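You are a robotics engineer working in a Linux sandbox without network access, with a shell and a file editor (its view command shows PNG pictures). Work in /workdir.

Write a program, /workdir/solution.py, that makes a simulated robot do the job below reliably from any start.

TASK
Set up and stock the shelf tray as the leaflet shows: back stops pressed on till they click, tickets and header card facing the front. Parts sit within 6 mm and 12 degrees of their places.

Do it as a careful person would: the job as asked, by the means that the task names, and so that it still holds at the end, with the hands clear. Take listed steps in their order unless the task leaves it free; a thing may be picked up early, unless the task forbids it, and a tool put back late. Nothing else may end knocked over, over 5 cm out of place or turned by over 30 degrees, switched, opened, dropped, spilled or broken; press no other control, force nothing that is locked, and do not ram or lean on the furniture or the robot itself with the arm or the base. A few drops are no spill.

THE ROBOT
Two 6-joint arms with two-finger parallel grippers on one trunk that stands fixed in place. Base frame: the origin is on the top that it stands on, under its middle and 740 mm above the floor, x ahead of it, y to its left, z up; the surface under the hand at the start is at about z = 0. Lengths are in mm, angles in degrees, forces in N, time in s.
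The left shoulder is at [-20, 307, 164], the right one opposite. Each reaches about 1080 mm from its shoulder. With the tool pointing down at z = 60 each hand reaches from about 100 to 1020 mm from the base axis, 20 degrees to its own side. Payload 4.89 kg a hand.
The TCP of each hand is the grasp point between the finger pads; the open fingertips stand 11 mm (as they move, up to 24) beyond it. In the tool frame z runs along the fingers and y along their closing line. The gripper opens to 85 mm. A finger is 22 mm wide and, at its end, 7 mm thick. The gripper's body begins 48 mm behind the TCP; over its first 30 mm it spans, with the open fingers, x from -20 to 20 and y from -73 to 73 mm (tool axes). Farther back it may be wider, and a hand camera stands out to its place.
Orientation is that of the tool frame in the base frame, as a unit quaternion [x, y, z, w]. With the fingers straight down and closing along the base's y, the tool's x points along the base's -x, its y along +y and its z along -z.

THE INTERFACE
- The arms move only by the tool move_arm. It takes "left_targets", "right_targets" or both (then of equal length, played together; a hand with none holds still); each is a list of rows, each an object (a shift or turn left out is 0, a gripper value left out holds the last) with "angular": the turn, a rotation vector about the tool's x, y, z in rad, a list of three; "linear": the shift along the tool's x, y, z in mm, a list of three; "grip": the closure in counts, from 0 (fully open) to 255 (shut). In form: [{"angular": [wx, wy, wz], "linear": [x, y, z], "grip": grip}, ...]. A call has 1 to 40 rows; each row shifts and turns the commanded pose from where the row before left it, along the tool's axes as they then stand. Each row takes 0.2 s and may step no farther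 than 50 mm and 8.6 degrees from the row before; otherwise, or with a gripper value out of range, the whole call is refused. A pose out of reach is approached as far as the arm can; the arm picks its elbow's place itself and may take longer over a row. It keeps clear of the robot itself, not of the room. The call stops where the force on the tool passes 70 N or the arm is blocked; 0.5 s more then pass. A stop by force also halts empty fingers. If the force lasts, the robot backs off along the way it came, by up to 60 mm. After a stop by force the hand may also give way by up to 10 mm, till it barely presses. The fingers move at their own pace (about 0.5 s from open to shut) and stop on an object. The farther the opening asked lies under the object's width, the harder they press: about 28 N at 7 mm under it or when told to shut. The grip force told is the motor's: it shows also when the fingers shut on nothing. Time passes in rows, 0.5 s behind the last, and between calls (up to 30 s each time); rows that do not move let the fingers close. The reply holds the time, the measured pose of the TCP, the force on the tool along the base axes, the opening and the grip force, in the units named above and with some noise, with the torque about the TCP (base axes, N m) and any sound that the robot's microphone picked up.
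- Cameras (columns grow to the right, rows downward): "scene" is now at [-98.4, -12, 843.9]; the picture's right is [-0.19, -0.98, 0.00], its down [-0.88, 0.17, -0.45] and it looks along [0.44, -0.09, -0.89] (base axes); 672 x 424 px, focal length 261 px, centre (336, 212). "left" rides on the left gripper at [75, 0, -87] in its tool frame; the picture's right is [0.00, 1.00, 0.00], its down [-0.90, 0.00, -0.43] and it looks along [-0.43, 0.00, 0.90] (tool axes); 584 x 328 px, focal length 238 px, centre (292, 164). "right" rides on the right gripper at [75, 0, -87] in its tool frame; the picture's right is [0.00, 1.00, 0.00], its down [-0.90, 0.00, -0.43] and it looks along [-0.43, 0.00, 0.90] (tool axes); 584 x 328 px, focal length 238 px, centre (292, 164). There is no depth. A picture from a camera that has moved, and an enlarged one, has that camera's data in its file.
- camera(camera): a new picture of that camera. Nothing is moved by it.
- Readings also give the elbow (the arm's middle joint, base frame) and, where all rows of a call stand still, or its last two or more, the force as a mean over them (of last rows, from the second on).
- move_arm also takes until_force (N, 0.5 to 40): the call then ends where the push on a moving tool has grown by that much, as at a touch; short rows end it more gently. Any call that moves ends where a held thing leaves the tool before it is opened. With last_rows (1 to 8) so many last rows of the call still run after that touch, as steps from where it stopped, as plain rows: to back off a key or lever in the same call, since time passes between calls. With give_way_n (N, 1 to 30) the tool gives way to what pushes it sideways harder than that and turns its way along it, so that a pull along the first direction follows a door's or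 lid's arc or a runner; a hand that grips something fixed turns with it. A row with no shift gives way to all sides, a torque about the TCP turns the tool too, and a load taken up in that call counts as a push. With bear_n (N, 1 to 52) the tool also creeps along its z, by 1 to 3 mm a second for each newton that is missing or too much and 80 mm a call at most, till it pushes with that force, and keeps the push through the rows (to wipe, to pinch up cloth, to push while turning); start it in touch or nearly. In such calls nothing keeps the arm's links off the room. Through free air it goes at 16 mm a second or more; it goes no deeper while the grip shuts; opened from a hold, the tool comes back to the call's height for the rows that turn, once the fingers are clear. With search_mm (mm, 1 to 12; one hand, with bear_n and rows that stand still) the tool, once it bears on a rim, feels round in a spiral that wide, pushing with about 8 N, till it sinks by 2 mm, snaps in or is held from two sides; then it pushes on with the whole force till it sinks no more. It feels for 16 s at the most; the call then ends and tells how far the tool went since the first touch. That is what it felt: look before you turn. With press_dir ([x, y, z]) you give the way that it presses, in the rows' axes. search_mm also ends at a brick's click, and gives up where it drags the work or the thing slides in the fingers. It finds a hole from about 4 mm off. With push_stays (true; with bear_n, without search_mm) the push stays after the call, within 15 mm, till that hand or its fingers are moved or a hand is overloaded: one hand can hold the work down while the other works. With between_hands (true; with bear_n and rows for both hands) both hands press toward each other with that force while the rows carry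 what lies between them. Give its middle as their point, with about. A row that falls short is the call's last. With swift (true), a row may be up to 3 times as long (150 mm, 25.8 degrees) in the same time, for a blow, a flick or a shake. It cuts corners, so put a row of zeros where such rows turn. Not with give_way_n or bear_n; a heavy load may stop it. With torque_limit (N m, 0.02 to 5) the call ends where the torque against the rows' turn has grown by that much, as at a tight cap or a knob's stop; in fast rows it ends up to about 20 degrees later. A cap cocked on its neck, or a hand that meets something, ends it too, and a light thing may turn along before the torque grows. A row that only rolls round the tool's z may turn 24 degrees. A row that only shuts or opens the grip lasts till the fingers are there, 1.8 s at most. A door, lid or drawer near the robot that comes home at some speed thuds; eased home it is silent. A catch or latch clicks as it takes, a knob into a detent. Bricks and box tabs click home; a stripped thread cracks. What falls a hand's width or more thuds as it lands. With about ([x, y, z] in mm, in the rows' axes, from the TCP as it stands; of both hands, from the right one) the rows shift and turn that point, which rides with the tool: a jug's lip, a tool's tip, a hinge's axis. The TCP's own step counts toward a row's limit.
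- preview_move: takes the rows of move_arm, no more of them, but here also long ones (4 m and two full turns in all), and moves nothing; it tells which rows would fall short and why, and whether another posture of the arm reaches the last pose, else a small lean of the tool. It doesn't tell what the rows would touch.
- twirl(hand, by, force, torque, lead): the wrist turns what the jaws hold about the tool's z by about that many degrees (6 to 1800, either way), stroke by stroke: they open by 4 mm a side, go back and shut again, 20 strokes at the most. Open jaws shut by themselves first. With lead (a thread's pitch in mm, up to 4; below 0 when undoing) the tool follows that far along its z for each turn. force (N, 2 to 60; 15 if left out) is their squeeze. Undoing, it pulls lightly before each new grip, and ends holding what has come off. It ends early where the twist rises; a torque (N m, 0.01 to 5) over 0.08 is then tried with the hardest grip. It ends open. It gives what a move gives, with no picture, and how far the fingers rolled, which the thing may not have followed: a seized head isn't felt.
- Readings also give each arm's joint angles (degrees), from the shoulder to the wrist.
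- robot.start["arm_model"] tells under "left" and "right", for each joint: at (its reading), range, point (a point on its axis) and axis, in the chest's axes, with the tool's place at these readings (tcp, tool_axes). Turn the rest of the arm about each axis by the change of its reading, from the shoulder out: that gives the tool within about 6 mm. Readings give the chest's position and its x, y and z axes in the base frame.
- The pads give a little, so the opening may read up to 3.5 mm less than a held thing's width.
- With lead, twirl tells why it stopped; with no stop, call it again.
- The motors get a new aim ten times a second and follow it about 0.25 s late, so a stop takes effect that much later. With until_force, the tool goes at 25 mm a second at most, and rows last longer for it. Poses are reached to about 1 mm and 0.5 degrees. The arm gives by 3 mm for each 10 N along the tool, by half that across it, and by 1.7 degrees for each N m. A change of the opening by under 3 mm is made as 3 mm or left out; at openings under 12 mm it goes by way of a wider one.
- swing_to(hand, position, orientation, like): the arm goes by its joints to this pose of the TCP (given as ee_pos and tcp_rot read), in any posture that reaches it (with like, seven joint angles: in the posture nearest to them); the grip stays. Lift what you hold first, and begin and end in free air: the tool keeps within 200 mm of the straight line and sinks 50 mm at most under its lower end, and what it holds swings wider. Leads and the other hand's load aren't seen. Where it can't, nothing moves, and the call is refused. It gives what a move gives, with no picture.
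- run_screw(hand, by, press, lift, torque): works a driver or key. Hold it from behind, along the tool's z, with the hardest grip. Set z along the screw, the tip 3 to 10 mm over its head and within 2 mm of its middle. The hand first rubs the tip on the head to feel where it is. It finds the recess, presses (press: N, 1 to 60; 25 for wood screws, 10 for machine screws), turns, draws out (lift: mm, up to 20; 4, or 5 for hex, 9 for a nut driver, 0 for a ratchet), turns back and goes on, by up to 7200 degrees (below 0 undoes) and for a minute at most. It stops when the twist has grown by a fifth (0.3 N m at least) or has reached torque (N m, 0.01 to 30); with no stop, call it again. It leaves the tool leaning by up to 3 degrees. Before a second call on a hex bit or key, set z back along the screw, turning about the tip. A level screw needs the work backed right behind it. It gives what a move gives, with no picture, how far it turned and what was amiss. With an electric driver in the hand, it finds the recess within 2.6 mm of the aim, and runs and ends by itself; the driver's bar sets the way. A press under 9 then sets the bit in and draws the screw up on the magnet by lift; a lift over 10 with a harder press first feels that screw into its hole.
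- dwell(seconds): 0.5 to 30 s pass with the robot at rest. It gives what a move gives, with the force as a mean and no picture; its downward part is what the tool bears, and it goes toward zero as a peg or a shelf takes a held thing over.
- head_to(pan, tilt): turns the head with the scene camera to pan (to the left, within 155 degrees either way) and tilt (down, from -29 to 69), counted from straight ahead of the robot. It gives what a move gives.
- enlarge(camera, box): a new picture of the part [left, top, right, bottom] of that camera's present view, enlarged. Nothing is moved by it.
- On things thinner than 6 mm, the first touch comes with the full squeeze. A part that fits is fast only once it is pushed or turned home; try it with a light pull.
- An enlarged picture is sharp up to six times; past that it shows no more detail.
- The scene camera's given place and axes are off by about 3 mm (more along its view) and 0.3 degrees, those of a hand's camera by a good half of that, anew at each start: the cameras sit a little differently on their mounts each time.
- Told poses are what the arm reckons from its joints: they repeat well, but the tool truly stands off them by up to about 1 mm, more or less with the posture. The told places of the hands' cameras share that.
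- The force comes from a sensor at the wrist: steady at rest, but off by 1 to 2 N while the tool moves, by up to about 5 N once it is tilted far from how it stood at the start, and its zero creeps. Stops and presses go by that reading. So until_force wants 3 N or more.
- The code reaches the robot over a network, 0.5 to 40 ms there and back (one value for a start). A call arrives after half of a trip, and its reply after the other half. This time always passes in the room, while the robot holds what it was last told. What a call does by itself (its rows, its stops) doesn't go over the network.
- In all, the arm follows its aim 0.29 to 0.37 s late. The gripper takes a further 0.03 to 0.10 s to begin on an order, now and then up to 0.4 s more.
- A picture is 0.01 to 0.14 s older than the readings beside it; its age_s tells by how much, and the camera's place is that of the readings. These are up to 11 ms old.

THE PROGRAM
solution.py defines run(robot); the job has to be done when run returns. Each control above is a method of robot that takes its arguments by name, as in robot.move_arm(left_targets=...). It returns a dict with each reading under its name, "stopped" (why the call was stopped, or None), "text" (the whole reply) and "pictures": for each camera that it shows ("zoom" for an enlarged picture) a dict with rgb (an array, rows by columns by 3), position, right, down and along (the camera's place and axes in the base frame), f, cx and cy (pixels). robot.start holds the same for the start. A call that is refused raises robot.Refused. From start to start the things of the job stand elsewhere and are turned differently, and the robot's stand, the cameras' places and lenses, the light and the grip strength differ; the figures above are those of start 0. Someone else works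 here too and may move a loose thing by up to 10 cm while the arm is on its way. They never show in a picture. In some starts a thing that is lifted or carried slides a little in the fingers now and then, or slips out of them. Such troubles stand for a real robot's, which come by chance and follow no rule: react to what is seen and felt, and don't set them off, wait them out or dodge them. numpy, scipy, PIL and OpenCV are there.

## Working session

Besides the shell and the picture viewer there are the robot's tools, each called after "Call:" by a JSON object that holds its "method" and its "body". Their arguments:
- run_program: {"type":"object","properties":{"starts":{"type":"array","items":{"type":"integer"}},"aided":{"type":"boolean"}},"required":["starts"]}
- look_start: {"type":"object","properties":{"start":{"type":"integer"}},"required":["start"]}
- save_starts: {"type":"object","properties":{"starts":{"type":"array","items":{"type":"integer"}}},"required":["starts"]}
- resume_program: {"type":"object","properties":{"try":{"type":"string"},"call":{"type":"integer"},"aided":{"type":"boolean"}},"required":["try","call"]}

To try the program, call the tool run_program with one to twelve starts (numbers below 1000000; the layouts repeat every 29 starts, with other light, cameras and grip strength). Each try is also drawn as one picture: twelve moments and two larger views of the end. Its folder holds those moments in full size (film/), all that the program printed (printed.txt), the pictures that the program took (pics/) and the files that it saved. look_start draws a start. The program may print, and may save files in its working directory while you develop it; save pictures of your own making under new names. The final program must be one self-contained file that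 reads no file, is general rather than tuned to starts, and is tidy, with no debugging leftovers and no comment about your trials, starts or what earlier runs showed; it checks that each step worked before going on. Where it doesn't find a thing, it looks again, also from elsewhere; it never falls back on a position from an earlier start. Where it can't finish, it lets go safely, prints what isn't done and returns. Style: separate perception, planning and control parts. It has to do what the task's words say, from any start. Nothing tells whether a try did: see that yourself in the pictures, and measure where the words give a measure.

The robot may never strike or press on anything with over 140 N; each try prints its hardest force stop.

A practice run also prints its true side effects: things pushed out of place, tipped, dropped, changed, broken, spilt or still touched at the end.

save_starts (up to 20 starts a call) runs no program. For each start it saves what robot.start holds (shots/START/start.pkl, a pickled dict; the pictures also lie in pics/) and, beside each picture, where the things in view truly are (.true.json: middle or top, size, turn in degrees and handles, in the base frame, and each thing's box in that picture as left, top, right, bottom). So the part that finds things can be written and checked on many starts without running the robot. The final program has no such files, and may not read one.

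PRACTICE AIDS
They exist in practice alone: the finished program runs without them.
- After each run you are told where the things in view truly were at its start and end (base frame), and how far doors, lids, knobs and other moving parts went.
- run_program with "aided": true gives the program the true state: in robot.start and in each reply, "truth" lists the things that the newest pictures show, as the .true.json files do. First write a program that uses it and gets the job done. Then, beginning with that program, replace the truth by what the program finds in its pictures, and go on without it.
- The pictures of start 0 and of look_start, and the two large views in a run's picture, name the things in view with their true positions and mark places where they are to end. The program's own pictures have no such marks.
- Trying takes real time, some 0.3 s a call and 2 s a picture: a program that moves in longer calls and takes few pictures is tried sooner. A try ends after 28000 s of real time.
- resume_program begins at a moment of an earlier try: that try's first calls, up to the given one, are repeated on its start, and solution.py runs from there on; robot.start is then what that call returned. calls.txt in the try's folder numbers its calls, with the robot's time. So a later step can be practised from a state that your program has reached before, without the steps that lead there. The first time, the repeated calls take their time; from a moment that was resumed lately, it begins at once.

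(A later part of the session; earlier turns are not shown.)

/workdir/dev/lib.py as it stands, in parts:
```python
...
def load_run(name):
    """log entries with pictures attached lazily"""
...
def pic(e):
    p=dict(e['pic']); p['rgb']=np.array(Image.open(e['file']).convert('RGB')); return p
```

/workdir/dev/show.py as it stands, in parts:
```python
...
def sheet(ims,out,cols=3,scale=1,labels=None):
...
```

```bash
cd /workdir && cat dev/src/f_plan.py dev/src/g_control.py
```

```text
# =====================================================================================
# PLANNING
# =====================================================================================

TABLE = Boxes.spanning((-2000, 2000, -2000, 2000, -100, 0))
TRAVEL_MARGIN = 18.0        # between the hand with its load and the room, on the way
GRASP_MARGIN = 1.2          # between the fingers and the neighbours of what they take


@dataclass(eq=False)
class Grasp:
    tool: np.ndarray        # in the part's frame
    width: float
    opening: float          # of the fingers on their way to the part
    cost: float
    final: bool             # fit for putting the part into the tray

    @property
    def release(self):
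        return max(self.width + 6, 14)


def pinches(spot, closing, approach, width, cost, final):
    """The grasps whose fingertips end at the spot, coming along the approach."""
    for axis, (play, more) in itertools.product((closing, -closing), ((13, 0), (7, 5))):
        tool = frame(np.column_stack([np.cross(axis, approach), axis, approach]), spot)
        yield Grasp(tool @ shift(z=-fingertip(width)), width, max(width + play, 13), cost + more, final)


# Closing axis, depth of the fingertips, offsets across, leans, cost, fit for the tray.
GRASP_STYLES = {
    STOP.name: [(Y, 28, (0,), (0, 15), 0, True), (Y, 28, (0,), (30, 45), 2, False),
                (X, 28, (0,), (0, 20, 40), 3, False)],
    DIVIDER.name: [(Y, 22, (22,), (0, 15, 30), 0, True), (Y, 22, (36,), (0, 15, 30), 3, True)],
    FENCE.name: [(Y, 18, (0,), (0, 15, 30), 0, True), (Y, 18, (LANE,), (0, 15), 4, True)],
    CARTON.name: [(Y, 13.5, (0,), (0,), 0, True), (Y, 24, (0, 14), (0, 20, 40), 1, False),
                  (X, 24, (0, 8), (0, 20, 40), 2, False)],
    TICKET.name: [(X, 16, (0,), (0, 10, 20, 30), 0, True)],
    HEADER.name: [(Y, 28, (0,), (0, 15, 30), 0, True)],
}


def both_signs(values):
    return sorted({sign * value for value in values for sign in (-1, 1)})


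def upright_grasps(kind):
    for closing, depth, offsets, leans, cost, final in GRASP_STYLES[kind.name]:
        width = 8.0 if kind is STOP and closing is Y else kind.shape.size @ closing
        for offset, lean in itertools.product(both_signs(offsets), both_signs(leans)):
            approach = apply(turn(closing, lean), -Z)
            height = kind.height / 2 - depth + 8 + 5.5 * abs(np.sin(np.radians(lean)))
            spot = offset * np.cross(closing, Z) + height * Z + 8 * approach
            yield from pinches(spot, closing, approach, width,
                               cost + abs(lean) / 8 + (abs(offset) - offsets[0]) / 5, final)


def lying_grasps(part, leans):
    """Grasps on a lying part; at a lean above zero the hand is over the part's top end."""
    up = part.pose[2, :3]
    closing = X if abs(up[0]) < 0.5 else Y
    along = unit(Z - up * up[2])
    top = apply(part.pose, part.kind.shape.corners)[:, 2].max()
    for order, lean in enumerate(np.radians(leans)):
        height = max(2.2 + 11 * abs(np.sin(lean)), top - 20)
        spot = (-8 if part.kind is STOP else 0) * Z + up * (height - part.pose[2, 3])
        yield from pinches(spot, closing, -np.cos(lean) * up - np.sin(lean) * along,
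                           part.kind.shape.size @ closing, order / 2, False)


@dataclass
class Spot:
    """Somewhere to set a part down."""
    pose: np.ndarray
    place: int = None
    holder: Holder = None


@dataclass
class Shaft:
    """A clear way straight down to a pose of the tool, and the rests that leave it clear."""
    tool: np.ndarray
    rests: list
    cost: float


@dataclass
class Carry:
    side: str
    part: Part
    grasp: Grasp
    spot: Spot
    pick: Shaft
    put: Shaft
    cost: float


def slack(posture, hand, obstacles, margin):
    """By how much an arm keeps clear of the room and of itself; below zero it doesn't."""
    if posture is None:
        return -99.0
    links, hand = posture.links, hand.at(posture.tool)
    root = links[posture.ROOT]
    return min(hand.clearance(obstacles, margin + 30) - margin, links[posture.MOVING].clearance(obstacles) - 8,
               root.clearance(links[posture.WRIST]) - 30, root.clearance(hand) - 15,
               links[posture.FOREARM].clearance(hand) - 15, MAST.clearance(hand) - 18, MAST.clearance(links) - 12)


def slack_between(posture, hand, neighbour):
    """The same for the other arm, whose hand is taken as empty."""
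    hand, far_hand = hand.at(posture.tool), OPEN_HAND.at(neighbour.tool)
    return min(neighbour.links.clearance(posture.links), neighbour.links.clearance(hand),
               posture.links.clearance(far_hand), hand.clearance(far_hand, 60)) - 25


class Planner:
    """Chooses hands, grasps and ways. An arm that doesn't work waits upright in a rest posture."""

    def __init__(self, world):
        self.world = world
        self.random = np.random.default_rng(0)
        self.rests = {side: self.rest_postures(side) for side in SIDES}

    def obstacles(self, without=None):
        return Boxes.joined([TABLE, self.world.obstacles(without)])

    def rest_postures(self, side):
        obstacles, rests = self.obstacles(), [Posture(side, (0, 0, 30, 30, 90, 0))]
        for pans in (range(-15, -166, -15), range(15, 166, 15)):
            postures = (Posture(side, (pan, 0, 30, 30, 90, 0)) for pan in pans)
            clear = list(itertools.takewhile(lambda p: slack(p, OPEN_HAND, obstacles, 30) > 10, postures))
            rests += clear[::-3]
        return rests

    def rests_beside(self, postures, hand):
        """The other arm's rests that leave room for these postures."""
        return [rest for rest in self.rests[other(postures[0].side)]
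                if all(slack_between(posture, hand, rest) >= 0 for posture in postures)]

    def free(self, side, tool, hand):
        """The posture for a pose in the open, or None."""
        posture = Posture.reaching(side, tool)
        clear = slack(posture, hand, self.obstacles(), TRAVEL_MARGIN) >= 0 and self.rests_beside([posture], hand)
        return posture if clear else None

    def shaft(self, side, tool, gap, width, obstacles):
        postures = [Posture.reaching(side, shift(z=up) @ tool) for up in (0, 100, 20, 45, 70)]
        if None in postures:
            return None
        least = 99.0
        for posture, opening in [(posture, gap) for posture in postures] + [(postures[0], width)]:
            least = min(least, slack(posture, gripper(opening), obstacles, GRASP_MARGIN))
            if least < 0:
                return None
        rests = self.rests_beside(postures[:2], gripper(gap))
        reach = np.linalg.norm(tool[:2, 3] - base_of(side)[:2])
        cost = (6 / (1 + least) + max(0, reach - 750) / 80 + (postures[0].joints[5] / 170) ** 4
                + 2 * (1 - len(rests) / len(self.rests[other(side)])))
        return Shaft(tool, rests, cost) if rests else None

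    def picks(self, part, grasps):
        """The grasps that a hand can come down to, cheapest first, as (side, grasp, shaft)."""
        obstacles = self.obstacles(part)
        for grasp, side in itertools.product(sorted(grasps, key=lambda grasp: grasp.cost), SIDES):
            shaft = self.shaft(side, part.pose @ grasp.tool, grasp.opening, grasp.width, obstacles)
            if shaft:
                yield side, grasp, shaft

    def best_carry(self, part, picks, spots):
        obstacles, best = self.obstacles(part), None
        for side, grasp, pick in picks:
            if best and grasp.cost > best.cost - 1:
                break
            for spot in spots:
                put = self.shaft(side, spot.pose @ grasp.tool, grasp.release, grasp.width, obstacles)
                if put:
                    cost = grasp.cost + pick.cost + put.cost + difference(part.pose, spot.pose)[1] / 180
                    if not best or cost < best.cost:
                        best = Carry(side, part, grasp, spot, pick, put, cost)
        return best

    def free_points(self, part):
        """Open points on the table, the roomiest near the part first."""
        points = np.array([(x, y, 10.0) for x in range(120, 600, 30) for y in range(-450, 451, 30)])
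        room = np.minimum(self.world.obstacles(part).distance(points), 110)
        away = np.min([np.linalg.norm((points - base_of(side))[:, :2], axis=1) for side in SIDES], 0)
        worth = room - 0.15 * np.linalg.norm(points - part.pose[:3, 3], axis=1) + 0.6 * np.minimum(away, 380)
        chosen = []
        for i in np.argsort(-worth):
            if room[i] > 52 and away[i] > 180 and all(np.linalg.norm(points[i, :2] - p) > 80 for p in chosen):
                chosen.append(points[i, :2])
        return chosen[:10]

    def way_stations(self, part, flat):
        """Groups of like spots where the part can wait to be taken anew."""
        kind = part.kind
        if flat or kind in (STOP, CARTON):
            rest = frame(part.pose[:3, :3], (0, 0, part.pose[2, 3])) if flat else shift(z=kind.height / 2)
            return [[Spot(shift(*point) @ turn(Z, degrees + flip) @ rest) for flip in ((0,) if flat else (0, 180))]
                    for point in self.free_points(part) for degrees in range(0, 360 if flat else 180, 60)]
        taken = [other.holder for other in self.world.parts]
        return [[Spot(holder.seat(kind) @ turn(Z, flip), holder=holder)] for holder in self.world.holders
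                if holder not in taken and holder.takes(kind) for flip in (0, 180)]

    def plan(self, part, index, stops=2):
        """The next carry towards a place on the plate, by at most so many way stations."""
        if part.upright:
            seat = self.world.plate @ part.kind.seat(index)
            spots = [Spot(seat @ turn(Z, flip), index) for flip in ((0,) if part.kind.has_front else (0, 180))]
            carry = self.best_carry(part, self.picks(part, (g for g in upright_grasps(part.kind) if g.final)), spots)
            return carry or (stops and self.detour(part, index, upright_grasps(part.kind), False, 0)) or None
        carry = stops and self.detour(part, index, lying_grasps(part, (50, 60, 40, 70, 30)), False, 0)
        if not carry and stops > 1:
            carry = self.detour(part, index, lying_grasps(part, (0, 20, -20, 40, -40)), True, 1)
        return carry or None

    def detour(self, part, index, grasps, flat, stops):
        """The best carry to a way station from which the part can go on."""
        picks = list(itertools.islice(self.picks(part, grasps), 12))
        options, pose, holder = [], part.pose, part.holder
        for spots in self.way_stations(part, flat) if picks else ():
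            first = self.best_carry(part, picks, spots)
            if first:
                part.pose, part.holder = first.spot.pose, first.spot.holder
                second = self.plan(part, index, stops)
                part.pose, part.holder = pose, holder
                if second:
                    first.cost += second.cost
                    options.append(first)
            if len(options) >= 3:
                break
        return min(options, key=lambda carry: carry.cost, default=None)

    def route(self, start, goal, hand, neighbour, without=None):
        """Legs of tool poses from one posture to another, or None."""
        obstacles = self.obstacles(without)

        def room(posture):
            own = slack(posture, hand, obstacles, TRAVEL_MARGIN)
            return own if posture is None else min(own, slack_between(posture, hand, neighbour))

        def swing(a, b):
            count = int(np.ceil(np.abs(a.joints - b.joints) @ (1, 1, 0.7, 0.4, 0.4, 0.25) / 2)) + 1
            return [Posture(a.side, joints) for joints in np.linspace(a.joints, b.joints, count + 1)]

        def clear(postures):
            return all(room(postures[i]) >= 0 for i in self.random.permutation(len(postures)))

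        def rises(end):
            """Straight ways up from an end that come out into the open."""
            way, least = [end], min(room(end), -TRAVEL_MARGIN) - 3
            while room(way[-1]) >= least and (len(way) == 1 or way[-1].tool[2, 3] < 520):
                if room(way[-1]) >= 0:
                    yield list(way)
                way.append(Posture.reaching(end.side, shift(z=20) @ way[-1].tool))

        def legs(*ways):
            return [[posture.tool for posture in way] for way in ways if len(way) > 1]

        ups, downs = list(rises(start)), list(rises(goal))
        if not ups or not downs:
            return None
        pairs = [[min(ways, key=lambda way: abs(way[-1].tool[2, 3] - height)) for ways in (ups, downs)]
                 for height in range(40, 541, 25)]
        for up, down in pairs:
            across = swing(up[-1], down[-1])
            if clear(across):
                return legs(up, across, down[::-1])
        for _ in range(400):
            up, down = pairs[self.random.integers(len(pairs))]
            joints = up[-1].joints + (down[-1].joints - up[-1].joints) * self.random.uniform(-0.1, 1.1, 6)
            joints[:3] += self.random.normal(0, 18, 3)
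            joints[3:5] = joints[1] + joints[2], 90
            via = Posture.reaching(start.side, Posture(start.side, joints).tool)
            if room(via) >= 0 and clear(swing(up[-1], via)) and clear(swing(via, down[-1])):
                return legs(up, swing(up[-1], via), swing(via, down[-1]), down[::-1])
        return None


# =====================================================================================
# CONTROL
# =====================================================================================

class Setback(Exception):
    """A step didn't work; the job looks again and goes on from what it finds."""


def paced(poses, step, angle=7.0):
    """Row by row along a way, starting and ending softly."""
    lengths = [max(d / step, a / angle, 1e-6) for d, a in map(difference, poses, poses[1:])]
    marks = np.concatenate([[0], np.cumsum(lengths)])
    for count in itertools.count(1):
        speeds = np.minimum(1, np.minimum(np.arange(count) + 1, count - np.arange(count)) / 3)
        if speeds.sum() >= marks[-1]:
            break
    spots = np.interp(np.cumsum(speeds) / speeds.sum() * marks[-1], marks, np.arange(len(poses)))
    starts = np.minimum(spots.astype(int), len(poses) - 2)
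    return [between(poses[i], poses[i + 1], spot - i) for i, spot in zip(starts, spots)]


class Arm:
    """One arm and its gripper. Rows are steps from the commanded pose, so that is kept track of."""

    def __init__(self, robot, side, readings):
        self.robot, self.side, self.readings = robot, side, readings
        self.aim = self.tool

    def reading(self, name):
        return self.readings[f"{self.side}_{name}"]

    @property
    def tool(self):
        return frame(Rotation.from_quat(self.reading("tcp_rot")).as_matrix(), self.reading("ee_pos"))

    @property
    def posture(self):
        return Posture(self.side, np.delete(self.reading("joint angles"), 2))

    @property
    def gap(self):
        return self.reading("finger_gap")

    @property
    def load(self):
        """Force and torque on the tool."""
        return np.array([self.reading("force"), self.reading("torque")], float)

    def play(self, poses, gap=None, **options):
        """One row for each pose, with the fingers set in the last ones; tells why it was stopped."""
        steps = [inverse(a) @ b for a, b in zip([self.aim] + poses, poses)]
        rows = [{"linear": step[:3, 3].tolist(), "angular": rotation_vector(step).tolist()} for step in steps]
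        if gap is not None:
            rows[-3:][0]["grip"] = int(np.clip(round(3 * (OPEN - gap)), 0, 255))
        for first in range(0, len(rows), 40):
            self.readings.update(self.robot.move_arm(**{f"{self.side}_targets": rows[first:first + 40]}, **options))
            if self.readings["stopped"]:
                self.aim = self.tool
                return self.readings["stopped"]
        self.aim = poses[-1]
        return None

    def settle(self):
        """In free air the tool stands on its aim, so what lies between them is partly a wrong belief."""
        distance, degrees = difference(self.aim, self.tool)
        aim = between(self.aim, self.tool, 0.15 if degrees < 1.2 else 1.0)
        aim[:3, 3] = between(self.aim, self.tool, 1 - 0.5 / max(distance, 1.0))[:3, 3]
        self.aim = aim

    def follow(self, legs, gap=None, step=40.0):
        """Goes along the legs of a route, through free air."""
        poses = [self.aim]
        for leg in legs:
            poses += paced([poses[-1]] + leg[1:], step)
        if not legs and gap is None:
            return
        stopped = self.play(poses[1:] or poses, gap)
        missed = difference(self.tool, poses[-1])[0] > 15
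        self.settle()
        if stopped or missed:
            raise Setback(f"the {self.side} arm didn't get through: {stopped or 'it fell short'}")

    def go(self, tool, step=25.0):
        self.follow([[self.aim, tool]], step=step)

    def rise(self, by, step=20.0):
        self.go(shift(z=by) @ self.aim, step)

    def descend(self, tool, force, step=5.0):
        """Goes over a pose, then straight down to it; tells whether it met something on the way."""
        drop = self.aim[2, 3] - tool[2, 3]
        poses = paced([self.aim, shift(z=drop) @ tool], 10.0, 4.0)
        poses += [shift(z=up) @ tool for up in np.linspace(drop, 0, int(np.ceil(abs(drop) / step)) + 1)[1:]]
        met = self.play(poses, until_force=force) is not None
        level = shift(z=self.tool[2, 3] - tool[2, 3]) @ tool
        if met and max(difference(level, self.tool)) < 2.5:
            self.aim = level
        return met

    def set_gap(self, gap):
        self.play([self.aim], gap)


class Cameras:
    """Takes pictures, and knows for each what the robot itself hides."""

    def __init__(self, robot, arms):
        self.robot, self.arms = robot, arms
        self.whole = dict(robot.start["pictures"])
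        self.errors = {name: np.zeros(6) for name in self.whole}

    def view_of(self, name, picture):
        view = View(picture, self.errors[name])
        view.blockers = Boxes.joined([MAST_FOOT] + [gripper(round(arm.gap)).at(arm.tool) for arm in self.arms.values()])
        view.arms = Balls.joined([MAST] + [arm.posture.links for arm in self.arms.values()])
        return view

    def take(self, name, around=None):
        """A picture, enlarged round the given points if these lie close together."""
        whole = self.whole[name]
        size = np.array(whole["rgb"].shape[1::-1])
        if around is not None:
            pose = self.arms[name].tool @ CAMERA_MOUNT if name in SIDES else camera_pose(whole)
            local = apply(inverse(pose), around)
            pixels = np.clip(local[:, :2] / np.maximum(local[:, 2:], 1) * whole["f"] + size / 2, 0, size)
            span = size * np.clip((np.ptp(pixels, axis=0) / size).max(), 0.2, 1)
            if span[0] < 0.85 * size[0]:
                corner = np.clip((pixels.min(0) + pixels.max(0) - span) / 2, 0, size - span)
                box = [int(value) for value in (*corner, *(corner + span))]
                return self.view_of(name, self.robot.enlarge(camera=name, box=box)["pictures"]["zoom"])
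        self.whole[name] = self.robot.camera(camera=name)["pictures"][name]
        return self.view_of(name, self.whole[name])
```

```bash
cd /workdir && cat dev/src/h_job.py dev/hook_log.py dev/hook_truth.py dev/lib.py dev/feas.py dev/build.sh dev/p.sh dev/show.py
```

```text
# =====================================================================================
# THE JOB
# =====================================================================================

class Job:
    def __init__(self, robot):
        self.robot, self.readings = robot, dict(robot.start)
        self.arms = {side: Arm(robot, side, self.readings) for side in SIDES}
        self.cameras = Cameras(robot, self.arms)
        self.world = World()
        self.planner = None
        self.held = None        # (side, part, its pose in the tool's frame)
        self.plate_seen = {}

    def load(self, side):
        """The hand's boxes with what it holds, and that part."""
        hand = gripper(round(self.arms[side].gap))
        if self.held and self.held[0] == side:
            return Boxes.joined([hand, self.held[1].kind.shape.boxes.at(self.held[2])]), self.held[1]
        return hand, None

    def travel(self, side, tool, rests=None, gap=None):
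        arm, idle = self.arms[side], self.arms[other(side)]
        goal, (hand, part) = Posture.reaching(side, tool), self.load(side)
        rests = self.planner.rests_beside([goal], hand) if rests is None else rests
        for rest in sorted(rests, key=lambda rest: abs(rest.joints[0] - idle.posture.joints[0])):
            there = np.abs(rest.joints - idle.posture.joints).max() < 3
            aside = [] if there else self.planner.route(idle.posture, rest, self.load(idle.side)[0], arm.posture, part)
            legs = None if aside is None else self.planner.route(arm.posture, goal, hand, rest, part)
            if legs is not None:
                idle.follow(aside)
                arm.follow(legs, gap)
                return
        raise Setback(f"no way for the {side} arm")

    def calibrate(self, side):
        arm, views = self.arms[side], []
        arm.set_gap(OPEN)
        centre = self.world.plate[:3, 3]
        for offset in sorted(itertools.product(range(-120, 121, 40), repeat=2), key=np.linalg.norm):
            tools = [shift(*(centre + (*offset, height))) @ turn(Z, degrees) @ DOWN
                     for height, degrees in ((230, 0), (130, 90), (230, 180), (130, 270))]
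            for extra in (0, 30, 60):
                postures = [self.planner.free(side, tool @ turn(Z, extra), OPEN_HAND) for tool in tools]
                if None not in postures:
                    break
            else:
                continue
            for posture in sorted(postures, key=lambda posture: posture.joints[5]):
                self.travel(side, posture.tool)
                views.append(self.cameras.take(side))
            break
        others = Boxes.joined([part.boxes for part in self.world.parts])
        self.cameras.errors[side], self.world.plate = calibrate(views, self.world.plate, others)
        self.plate_seen[side] = self.world.plate

    def measure(self, part, views, reach):
        half = part.kind.shape.size.max() / 2
        return fit_outline(views, part.kind.shape, part.pose, on_table(reach, min(12, np.degrees(reach / half))),
                           1.6 * reach, self.world.obstacles(part))

    def pick(self, carry):
        arm, part, grasp = self.arms[carry.side], carry.part, carry.grasp
        self.travel(carry.side, shift(z=90) @ carry.pick.tool, carry.pick.rests, grasp.opening)
        self.find_part(carry)
        if arm.descend(part.pose @ grasp.tool, 6):
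            raise Setback(f"the fingers met something beside the {part.name}")
        arm.set_gap(grasp.width - 12)
        if not -3.8 < arm.gap - grasp.width < 2:
            raise Setback(f"the fingers didn't get hold of the {part.name}")
        self.held = (carry.side, part, inverse(arm.tool) @ part.pose)
        part.holder = None
        arm.rise(30, 8)
        self.cameras.take(carry.side)

    def put(self, carry):
        arm, part, spot = self.arms[carry.side], carry.part, carry.spot
        hand, _ = self.load(carry.side)
        obstacles = self.planner.obstacles(part)
        up = next(up for up in range(20, 200, 5) if hand.at(shift(z=up) @ carry.put.tool).clearance(obstacles) > 18.5)
        self.travel(carry.side, shift(z=up) @ carry.put.tool, carry.put.rests)
        goal = self.find_spot(carry)
        tool = goal @ inverse(self.held[2])
        rim = part.kind.rim if spot.place is not None else 12 if spot.holder else 0
        if not arm.descend(shift(z=rim + 6) @ tool, 6):
            arm.settle()
            arm.descend(shift(z=-4) @ tool, 5, 1.5)
        print("   short of the seat by", round(arm.tool[2, 3] - tool[2, 3], 1))
        if part.kind is STOP and spot.place is not None:
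            arm.descend(shift(z=-14) @ tool, 36, 1.0)
            arm.play([shift(z=arm.tool[2, 3] - tool[2, 3]) @ tool])
        arm.set_gap(carry.grasp.release)
        self.held = None
        part.pose, part.place, part.holder = goal, spot.place, spot.holder
        arm.rise(80, 15)
        self.cameras.take(carry.side)

    def fill(self, kind, index):
        for _ in range(6):
            parts = [part for part in self.world.parts if part.kind is kind and part.place is None
                     and (kind not in (CARTON, TICKET) or part.colour == COLOURS[index])]
            carries = [carry for carry in (self.planner.plan(part, index) for part in parts) if carry]
            if not carries:
                return
            carry = min(carries, key=lambda carry: carry.cost)
            try:
                self.pick(carry)
                self.put(carry)
            except Setback as setback:
                self.recover(carry, setback)
            if self.world.placed(kind, index):
                return

    def run(self):
        self.survey()
        for side in SIDES:
            self.calibrate(side)
        for kind in STEPS:
            for index in range(len(kind.places)):
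                self.fill(kind, index)


def run(robot):
    Job(robot).run()


# ---------------------------------------------------------------- dev logging
import pickle, sys, traceback
LOG = []
class Spy:
    def __init__(s, robot):
        s._r, s.start, s.Refused, s.n, s.truth, s.state = robot, robot.start, robot.Refused, 0, robot.start.get('truth'), dict(robot.start)
    def __getattr__(s, name):
        def call(**kw):
            r = getattr(s._r, name)(**kw); s.n += 1
            f = sys._getframe(1); tag = []
            while f and len(tag) < 7:
                if f.f_code.co_name not in ('play', 'fill', 'run', 'call', '<module>', '<listcomp>', '<lambda>', 'w'): tag.append(f.f_code.co_name)
                if f.f_code.co_name == 'run': break
                f = f.f_back
            tag = '<'.join(tag)
            if 'truth' in r: s.truth = r['truth']
            if 'left_ee_pos' in r: s.state = {k: v for k, v in r.items() if k not in ('pictures', 'truth')}
            e = dict(n=s.n, name=name, tag=tag, state=s.state, truth=r.get('truth'), kw={k: v for k, v in kw.items() if not k.endswith('targets')}, side=next((k[:-8] for k in kw if k.endswith('targets')), kw.get('camera')))
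            if r.get('pictures'): e['pic'] = {k: v for k, v in list(r['pictures'].values())[0].items() if k != 'rgb'}
            LOG.append(e)
            if name == 'move_arm':
                h = e['side']; extra = [l for l in r['text'].split('\n') if not l.startswith(('t:', 'left', 'right', 'chest', 'head'))]
                print(f"#{s.n} t{r['t']:.0f} {h[0]} {tag} {r[h+'_ee_pos']} F{r[h+'_force']} T{r[h+'_torque']} g{r[h+'_finger_gap']}", r['stopped'] or '', ' | '.join(extra)[:200])
            return r
        return call
_fit = fit_outline
def fit_outline(views, shape, pose, *a, **k):
    f = _fit(views, shape, pose, *a, **k); c = sys._getframe(1).f_code.co_name
    if c in ('measure', 'put', 'measure_plate', 'measure_load'):
        print('  fit', c, 'at', f.pose[:3, 3].round(1), round(heading(f.pose), 2), 'moved', (inverse(pose) @ f.pose)[:3, 3].round(2), np.degrees(rotation_vector(inverse(pose) @ f.pose)).round(2), 'sup %.2f' % f.support, f.count, f.doubt.round(2))
    return f
def run(robot):
    job = Job(Spy(robot))
    try: job.run()
    except Exception: traceback.print_exc(file=sys.stdout)
    finally: pickle.dump(dict(log=LOG, errors=job.cameras.errors, start={k: v for k, v in robot.start.items() if k != 'pictures'}), open('log.pkl', 'wb'))


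NAMES={'back stop':(STOP,'orange'),'lane divider':(DIVIDER,'white'),'front fence':(FENCE,'grey'),'mini liner carton':(CARTON,'purple'),'cotton swab carton':(CARTON,'green'),'fabric plaster carton':(CARTON,'red'),'header card':(HEADER,'teal'),**{c+' price ticket':(TICKET,c) for c in COLOURS}}
def true_pose(t): return shift(*t['centre'])@turn(Z,t['yaw'])@turn(X,t['tilt'])
def absorb(job,seen):
    w=job.world
    for t in job.robot.truth:
        key=(t['name'],tuple(np.round(np.array(t['centre'])/8)))
        if any(n==t['name'] and np.linalg.norm(np.array(c)-t['centre'])<8 for n,c in seen): continue
        seen.append((t['name'],t['centre'])); T=true_pose(t)
        if t['name']=='shelf tray plate': w.plate=T@shift(z=-18)
        elif t['name']=='shelf tray leaflet': w.fixtures.append(Boxes.spanning((-210,210,-3,3,-164,164)).at(T@turn(X,-36)))
        elif t['name'] in NAMES:
            k,c=NAMES[t['name']];p=Part(k,c,T);w.parts.append(p)
            if k not in (STOP,CARTON):
                p.holder=Holder(k,shift(*T[:2,3])@turn(Z,t['yaw']));w.holders.append(p.holder);p.pose=p.holder.seat(k)
def survey(job):
    v=View(job.robot.start['pictures']['scene'],np.zeros(6))
    xs,ys=np.meshgrid(np.arange(-300,1100,5.),np.arange(-1100,1100,5.))
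    px,_=v.project(np.stack([xs,ys,0*xs],-1));t=sample(v.tones,px);c=np.stack([t[...,0]-t[...,1],t[...,2]-t[...,1]],-1)
    core=(xs>100)&(xs<500)&(abs(ys)<400)&v.covers(px)&(c[...,0]>.08)&(c[...,1]<-.08)
    m=(np.abs(c-np.median(c[core],0)).max(-1)<.06)&v.covers(px)
    m=ndimage.binary_opening(m,iterations=2)&(xs>-40)&(xs<700)
    job.world.fixtures.append(Boxes.spanning((-1000,1000,ys[m].max()+40,2000,0,2000),(860,2000,-2000,2000,0,2000)))
    seen=[];absorb(job,seen);job.planner=Planner(job.world)
    for side in SIDES:
        a=job.arms[side];a.follow(job.planner.route(a.posture,job.planner.rests[side][0],OPEN_HAND,job.arms[other(side)].posture))
    job.cameras.take('scene');absorb(job,seen)
    for x in (150,550):
        for y in (-450,0,450):
            job.cameras.take('scene',np.array([(x+a,y+b,0.) for a in (-220,220) for b in (-250,250)]));absorb(job,seen)
    for side,s in (('left',1),('right',-1)):
        for x,y,d in ((330,520,0),(330,200,0),(300,100,180)):
            p=next(filter(None,(job.planner.free(side,shift(x,s*(y-k),400)@turn(Z,d+e)@DOWN@turn(Y,15),OPEN_HAND) for k in (0,100,200) for e in (0,30,-30))),None)
            if p: job.travel(side,p.tool);job.cameras.take(side);absorb(job,seen)
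    print('parts',len(job.world.parts))
def nearest(job,part):
    ts=[t for t in job.robot.truth if NAMES.get(t['name'],(0,0))==(part.kind,part.colour) and all(np.linalg.norm(p.pose[:3,3]-t['centre'])>12 for p in job.world.parts if p is not part)]
    return min(ts,key=lambda t:np.linalg.norm(part.pose[:3,3]-t['centre']),default=None)
def find_part(job,carry):
    part=carry.part; job.cameras.take(carry.side, part.boxes.grown(25).corners().reshape(-1, 3))
    t=nearest(job,part)
    if t is None or np.linalg.norm(part.pose[:3,3]-t['centre'])>6: raise Setback(f'MOVED {part.pose[:3,3]} {t}')
    part.pose=shift(*(t['centre']-part.pose[:3,3])[:2])@part.pose
def find_spot(job,carry):
    arm,part=job.arms[carry.side],carry.part; job.cameras.take(carry.side)
    part.pose=arm.tool@job.held[2]; t=nearest(job,part)
    if t:
        d=t['centre']-part.pose[:3,3]; print('   in hand: off by',(arm.tool[:3,:3].T@d).round(1),'tilt',t['tilt'],'yaw',t['yaw'],round(heading(part.pose)), 'SLID' if np.linalg.norm(d)>2.2 else '')
        if np.linalg.norm(d)>2.2: job.held=(carry.side,part,inverse(arm.tool)@shift(*d)@part.pose)
    if carry.spot.place is None: return carry.spot.pose
    for t in job.robot.truth:
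        if t['name']=='shelf tray plate' and np.linalg.norm(job.world.plate[:2,3]-t['centre'][:2])>3: print('PLATE MOVED',t); raise RuntimeError
    return carry.spot.pose
def recover(job,carry,setback):
    print('SETBACK',setback); arm=job.arms[carry.side]; part=carry.part
    job.cameras.take(carry.side)
    if job.held: part.pose=arm.tool@job.held[2]
    if job.held and abs(arm.gap-carry.grasp.width)<3.8 and arm.gap>1.5: raise RuntimeError('still held')
    job.held=None; arm.set_gap(carry.grasp.opening); arm.rise(60); job.cameras.take(carry.side); t=nearest(job,part)
    job.cameras.take('scene'); t=nearest(job,part) or t
    print('TRUTH',t)
    moved=np.linalg.norm(part.pose[:3,3]-t['centre'])
    part.pose=true_pose(t)
    if part.kind not in (STOP,CARTON) and not part.upright: job.world.parts.remove(part)
    elif part.holder and moved>6: raise RuntimeError('holder moved')
Job.survey,Job.recover,Job.find_part,Job.find_spot=survey,recover,find_part,find_spot
_pick=Job.pick
def w(job,c):
    print('== CARRY',c.part.name,c.side,'cost %.1f'%c.cost,'from',c.part.pose[:3,3].round(),'to',c.spot.pose[:3,3].round(1),round(heading(c.spot.pose)),c.spot.place); _pick(job,c)
Job.pick=w
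_run=Job.run
def wrun(job):
    try: _run(job)
    finally: print('\n'*3+'END')
Job.run=wrun
import glob,os
_D=os.path.dirname(os.path.abspath(__file__))
exec(compile(''.join(open(f).read() for f in sorted(glob.glob(_D+'/src/*.py'))),'solution','exec'))
import pickle,json,time,sys
def start(s): return pickle.load(open(f'{_D}/../shots/{s}/start.pkl','rb'))
def truth(s):
    return json.load(open(f'{_D}/../shots/{s}/pics/000_scene.true.json'))['things']
def tool_of(r,h): return frame(Rotation.from_quat(r[h+'_tcp_rot']).as_matrix(),r[h+'_ee_pos'])
def joints_of(r,h): return np.delete(r[h+'_joint angles'],2)
from PIL import Image
def load_run(name):
    """log entries with pictures attached lazily"""
    d=f'{_D}/../runs/{name}'; R=pickle.load(open(d+'/log.pkl','rb'))
    files=sorted(f for f in glob.glob(d+'/pics/*.png') if not os.path.basename(f).startswith('000_'))
    P=[e for e in R['log'] if 'pic' in e]
    if len(files)==len(P):
        for e,f in zip(P,files): e['file']=f
    else:
        for e,f in zip(P,files): e['file']=f
        print('picture count differs',len(files),len(P))
    R['pics']=P
    return R
def pic(e):
    p=dict(e['pic']); p['rgb']=np.array(Image.open(e['file']).convert('RGB')); return p
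from lib import *
NAMES={'back stop':(STOP,'orange'),'lane divider':(DIVIDER,'white'),'front fence':(FENCE,'grey'),'mini liner carton':(CARTON,'purple'),'cotton swab carton':(CARTON,'green'),'fabric plaster carton':(CARTON,'red'),'header card':(HEADER,'teal'),**{c+' price ticket':(TICKET,c) for c in COLOURS}}
def wall(s):
    v=View(start(s)['pictures']['scene'],np.zeros(6))
    xs,ys=np.meshgrid(np.arange(-300,1100,5.),np.arange(-1100,1100,5.))
    px,_=v.project(np.stack([xs,ys,0*xs],-1));t=sample(v.tones,px);c=np.stack([t[...,0]-t[...,1],t[...,2]-t[...,1]],-1)
    core=(xs>100)&(xs<500)&(abs(ys)<400)&v.covers(px)&(c[...,0]>.08)&(c[...,1]<-.08)
    m=(np.abs(c-np.median(c[core],0)).max(-1)<.06)&v.covers(px)
    m=ndimage.binary_opening(m,iterations=2)&(xs>-40)&(xs<700)
    return ys[m].max()+40
WALL={s:wall(s) for s in range(29)}
def true_pose(t):
    T=shift(*t['centre'])@turn(Z,t['yaw'])
    return T@turn(X,t['tilt'])
def world_of(things):
    w=World()
    for t in things:
        T=true_pose(t)
        if t['name']=='shelf tray plate': w.plate=T@shift(z=-18)
        elif t['name']=='shelf tray leaflet':
            w.fixtures.append(Boxes.spanning((-210,210,-3,3,-164,164)).at(T@turn(X,-36)))
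        elif t['name'] in NAMES:
            k,c=NAMES[t['name']];p=Part(k,c,T);w.parts.append(p)
            if k not in (STOP,CARTON):
                p.holder=Holder(k,shift(*T[:2,3])@turn(Z,t['yaw']));w.holders.append(p.holder);p.pose=p.holder.seat(k)
    return w
if __name__=='__main__':
  for s in eval(sys.argv[1]):
    w=world_of(truth(s));w.fixtures.append(Boxes.spanning((-1000,1000,WALL[s],2000,0,2000),(860,2000,-2000,2000,0,2000)));P=Planner(w);out=[];t0=time.time()
    for kind in STEPS:
        for i in range(len(kind.places)):
            c=[p for p in w.parts if p.kind is kind and p.place is None and (kind not in (CARTON,TICKET) or p.colour==COLOURS[i])]
            if not c: out.append('-');continue
            p=c[0];txt=''
            for n in range(3):
                cy=P.plan(p,i)
                if cy is None: txt+=f'FAIL({p.name} {i})';p.pose=w.plate@kind.seat(i);p.place=i;p.holder=None;break
                a=Posture.reaching(cy.side,shift(z=40)@p.pose@cy.grasp.tool);b=Posture.reaching(cy.side,shift(z=40)@cy.put.tool)
                hand=Boxes.joined([gripper(cy.grasp.width),kind.shape.boxes.at(inverse(cy.grasp.tool))])
                r=next((r for r in (P.route(a,b,hand,q,p) for q in cy.put.rests if q in cy.pick.rests) if r),None)
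                txt+=f"{cy.side[0]}{cy.cost:.0f}"+('!' if r is None else '+' if len(r)>3 else '')
                p.pose,p.place,p.holder=cy.spot.pose,cy.spot.place,cy.spot.holder
                if p.place is not None: break
            out.append(txt)
    print(s,' '.join(out),f'{time.time()-t0:.0f}s',flush=True)
#!/bin/bash
cd /workdir/dev; cat src/*.py "$@" > ../solution.py; python3 -m py_compile ../solution.py && wc -l ../solution.py
#!/bin/bash
sed -E "s/stopped in row ([0-9]+) \((left|right) hand\): the force on the tool changed by as much as was asked; the commanded pose now lies on the row's line, as far along as the tool got/TOUCH\1/g; s/(TOUCH[0-9]+) TOUCH[0-9]+/\1/; s/ \| *$//" $1/printed.txt
import pickle,sys
from PIL import Image,ImageDraw
def sheet(ims,out,cols=3,scale=1,labels=None):
    ims=[Image.fromarray(i) if not isinstance(i,Image.Image) else i for i in ims]
    if scale!=1: ims=[i.resize((int(i.width*scale),int(i.height*scale)),Image.LANCZOS) for i in ims]
    w=max(i.width for i in ims);h=max(i.height for i in ims)
    S=Image.new('RGB',(w*cols,h*((len(ims)+cols-1)//cols)))
    for k,i in enumerate(ims):
        i=i.copy()
        if labels: ImageDraw.Draw(i).text((3,3),str(labels[k]),fill=(255,255,0))
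        S.paste(i,((k%cols)*w,(k//cols)*h))
    S.save(out)
if __name__=='__main__':
    L=pickle.load(open(sys.argv[1],'rb'))
    idx=eval(sys.argv[2]); 
    sheet([L[i]['pic']['rgb'] for i in idx],sys.argv[3],int(sys.argv[4]) if len(sys.argv)>4 else 3,float(sys.argv[5]) if len(sys.argv)>5 else 1,[f"{i} {L[i]['tag']}" for i in idx])
```

View /workdir/start0/pics/000_scene.png

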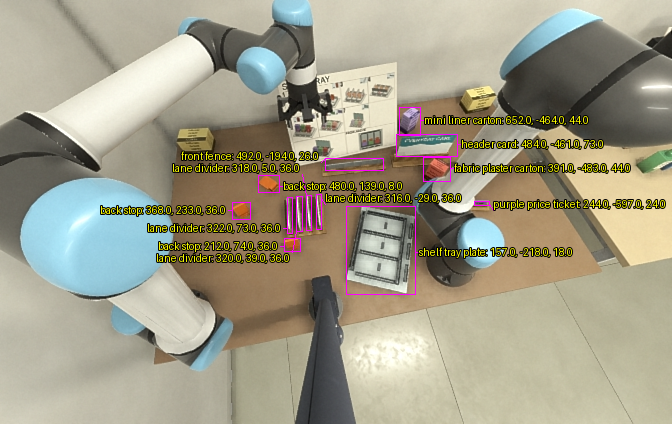

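```bash
cd /workdir/dev && cat > v1.py <<'EOF'
from lib import *
from show import sheet
R=load_run(sys.argv[1]); tag=sys.argv[2]
P=[e for e in R['pics'] if tag in e['tag']]
P=P[eval(sys.argv[3])] if len(sys.argv)>3 else P
print([(e['n'],e['side'],round(e['pic']['f'])) for e in P])
sheet([pic(e)['rgb'] for e in P],'/tmp/s.png',int(sys.argv[4]) if len(sys.argv)>4 else 3,1,[f"{e['n']} {e['tag']}" for e in P])
EOF
python3 v1.py 014_start8 survey 'slice(0,12)'; cat c2.py; cat ../lay.py
```

```text
[(3, 'scene', 256), (4, 'scene', 606), (5, 'scene', 675), (6, 'scene', 749), (7, 'scene', 905), (8, 'scene', 987), (9, 'scene', 1082), (11, 'left', 238), (13, 'left', 238), (15, 'left', 238), (18, 'right', 238), (20, 'right', 238)]
import pickle,numpy as np,cv2
from PIL import Image,ImageDraw
O=pickle.load(open('colours.pkl','rb'))
G={}
for s in {o['s'] for o in O}:
  for cam in ('scene','left','right'):
    r=[np.median(o['rgb'],0) for o in O if o['s']==s and o['cam']==cam and o['mat']=='table' and o['count']>500 and 'survey' in o['tag']]
    G[s,cam]=np.array([140,110,87])/np.median(r,0)
MAT=['table','plate','slot','wood','orange','white','grey','purple','green','red','purpleT','greenT','redT','teal','hwhite']
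S=Image.new('RGB',(5*360,3*360+3*200),'white');D=ImageDraw.Draw(S)
for k,m in enumerate(MAT):
    px=np.concatenate([o['rgb']*G[o['s'],o['cam']] for o in O if o['mat']==m]); 
    t=np.log(px+10); a=t[:,0]-t[:,1]; b=t[:,2]-t[:,1]; v=t.mean(1)-np.log([150,120,97]).mean()
    print(f'{m:8}',len(px),'r/g',np.percentile(a,(2,10,50,90,98)).round(2),'b/g',np.percentile(b,(2,10,50,90,98)).round(2),'v',np.percentile(v,(2,10,50,90,98)).round(2))
    ox,oy=k%5*360,k//5*560
    i=np.random.permutation(len(px))[:6000]
    X=lambda a:ox+120+a*200; Y=lambda b:oy+150-b*200
    for g in np.arange(-.6,1.21,.2): D.line([X(g),oy,X(g),oy+550],fill=(220,220,220) if abs(g)>.01 else (120,120,120))
    for g in np.arange(-1,.71,.2): D.line([ox,Y(g),ox+355,Y(g)],fill=(220,220,220) if abs(g)>.01 else (120,120,120))
    D.line([ox,oy+440,ox+355,oy+440],fill=(120,120,120))
    for j in i:
        c=tuple(int(min(x*.85,200)) for x in px[j]); D.point([X(a[j]),Y(b[j])],fill=c); D.point([X(a[j]),oy+440-v[j]*70],fill=c)
    D.text((ox+5,oy+5),m,fill=(0,0,0))
S.save('/tmp/a.png')
import json,pickle,sys
for s in range(29):
    th={}
    for c in ['scene','left','right']:
        for t in json.load(open(f'shots/{s}/pics/000_{c}.true.json'))['things']:
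            th[(t['name'],tuple(t['centre']))]=t
    d=pickle.load(open(f'shots/{s}/start.pkl','rb'))
    print('==',s,d['left_ee_pos'],d['right_ee_pos'],d['head pan, tilt'],d['scene']['position'] if 'scene' in d else d['pictures']['scene']['position'], d['pictures']['scene']['f'],d['pictures']['left']['f'])
    o=[]
    for k,t in sorted(th.items()):
        n=t['name']
        o.append(f"{''.join(w[0] for w in n.split())}:{int(t['centre'][0])},{int(t['centre'][1])},{int(t['centre'][2])}@{int(t['yaw'])}"+(f"t{t['tilt']}" if t['tilt'] else ''))
    print(' '.join(o))
```

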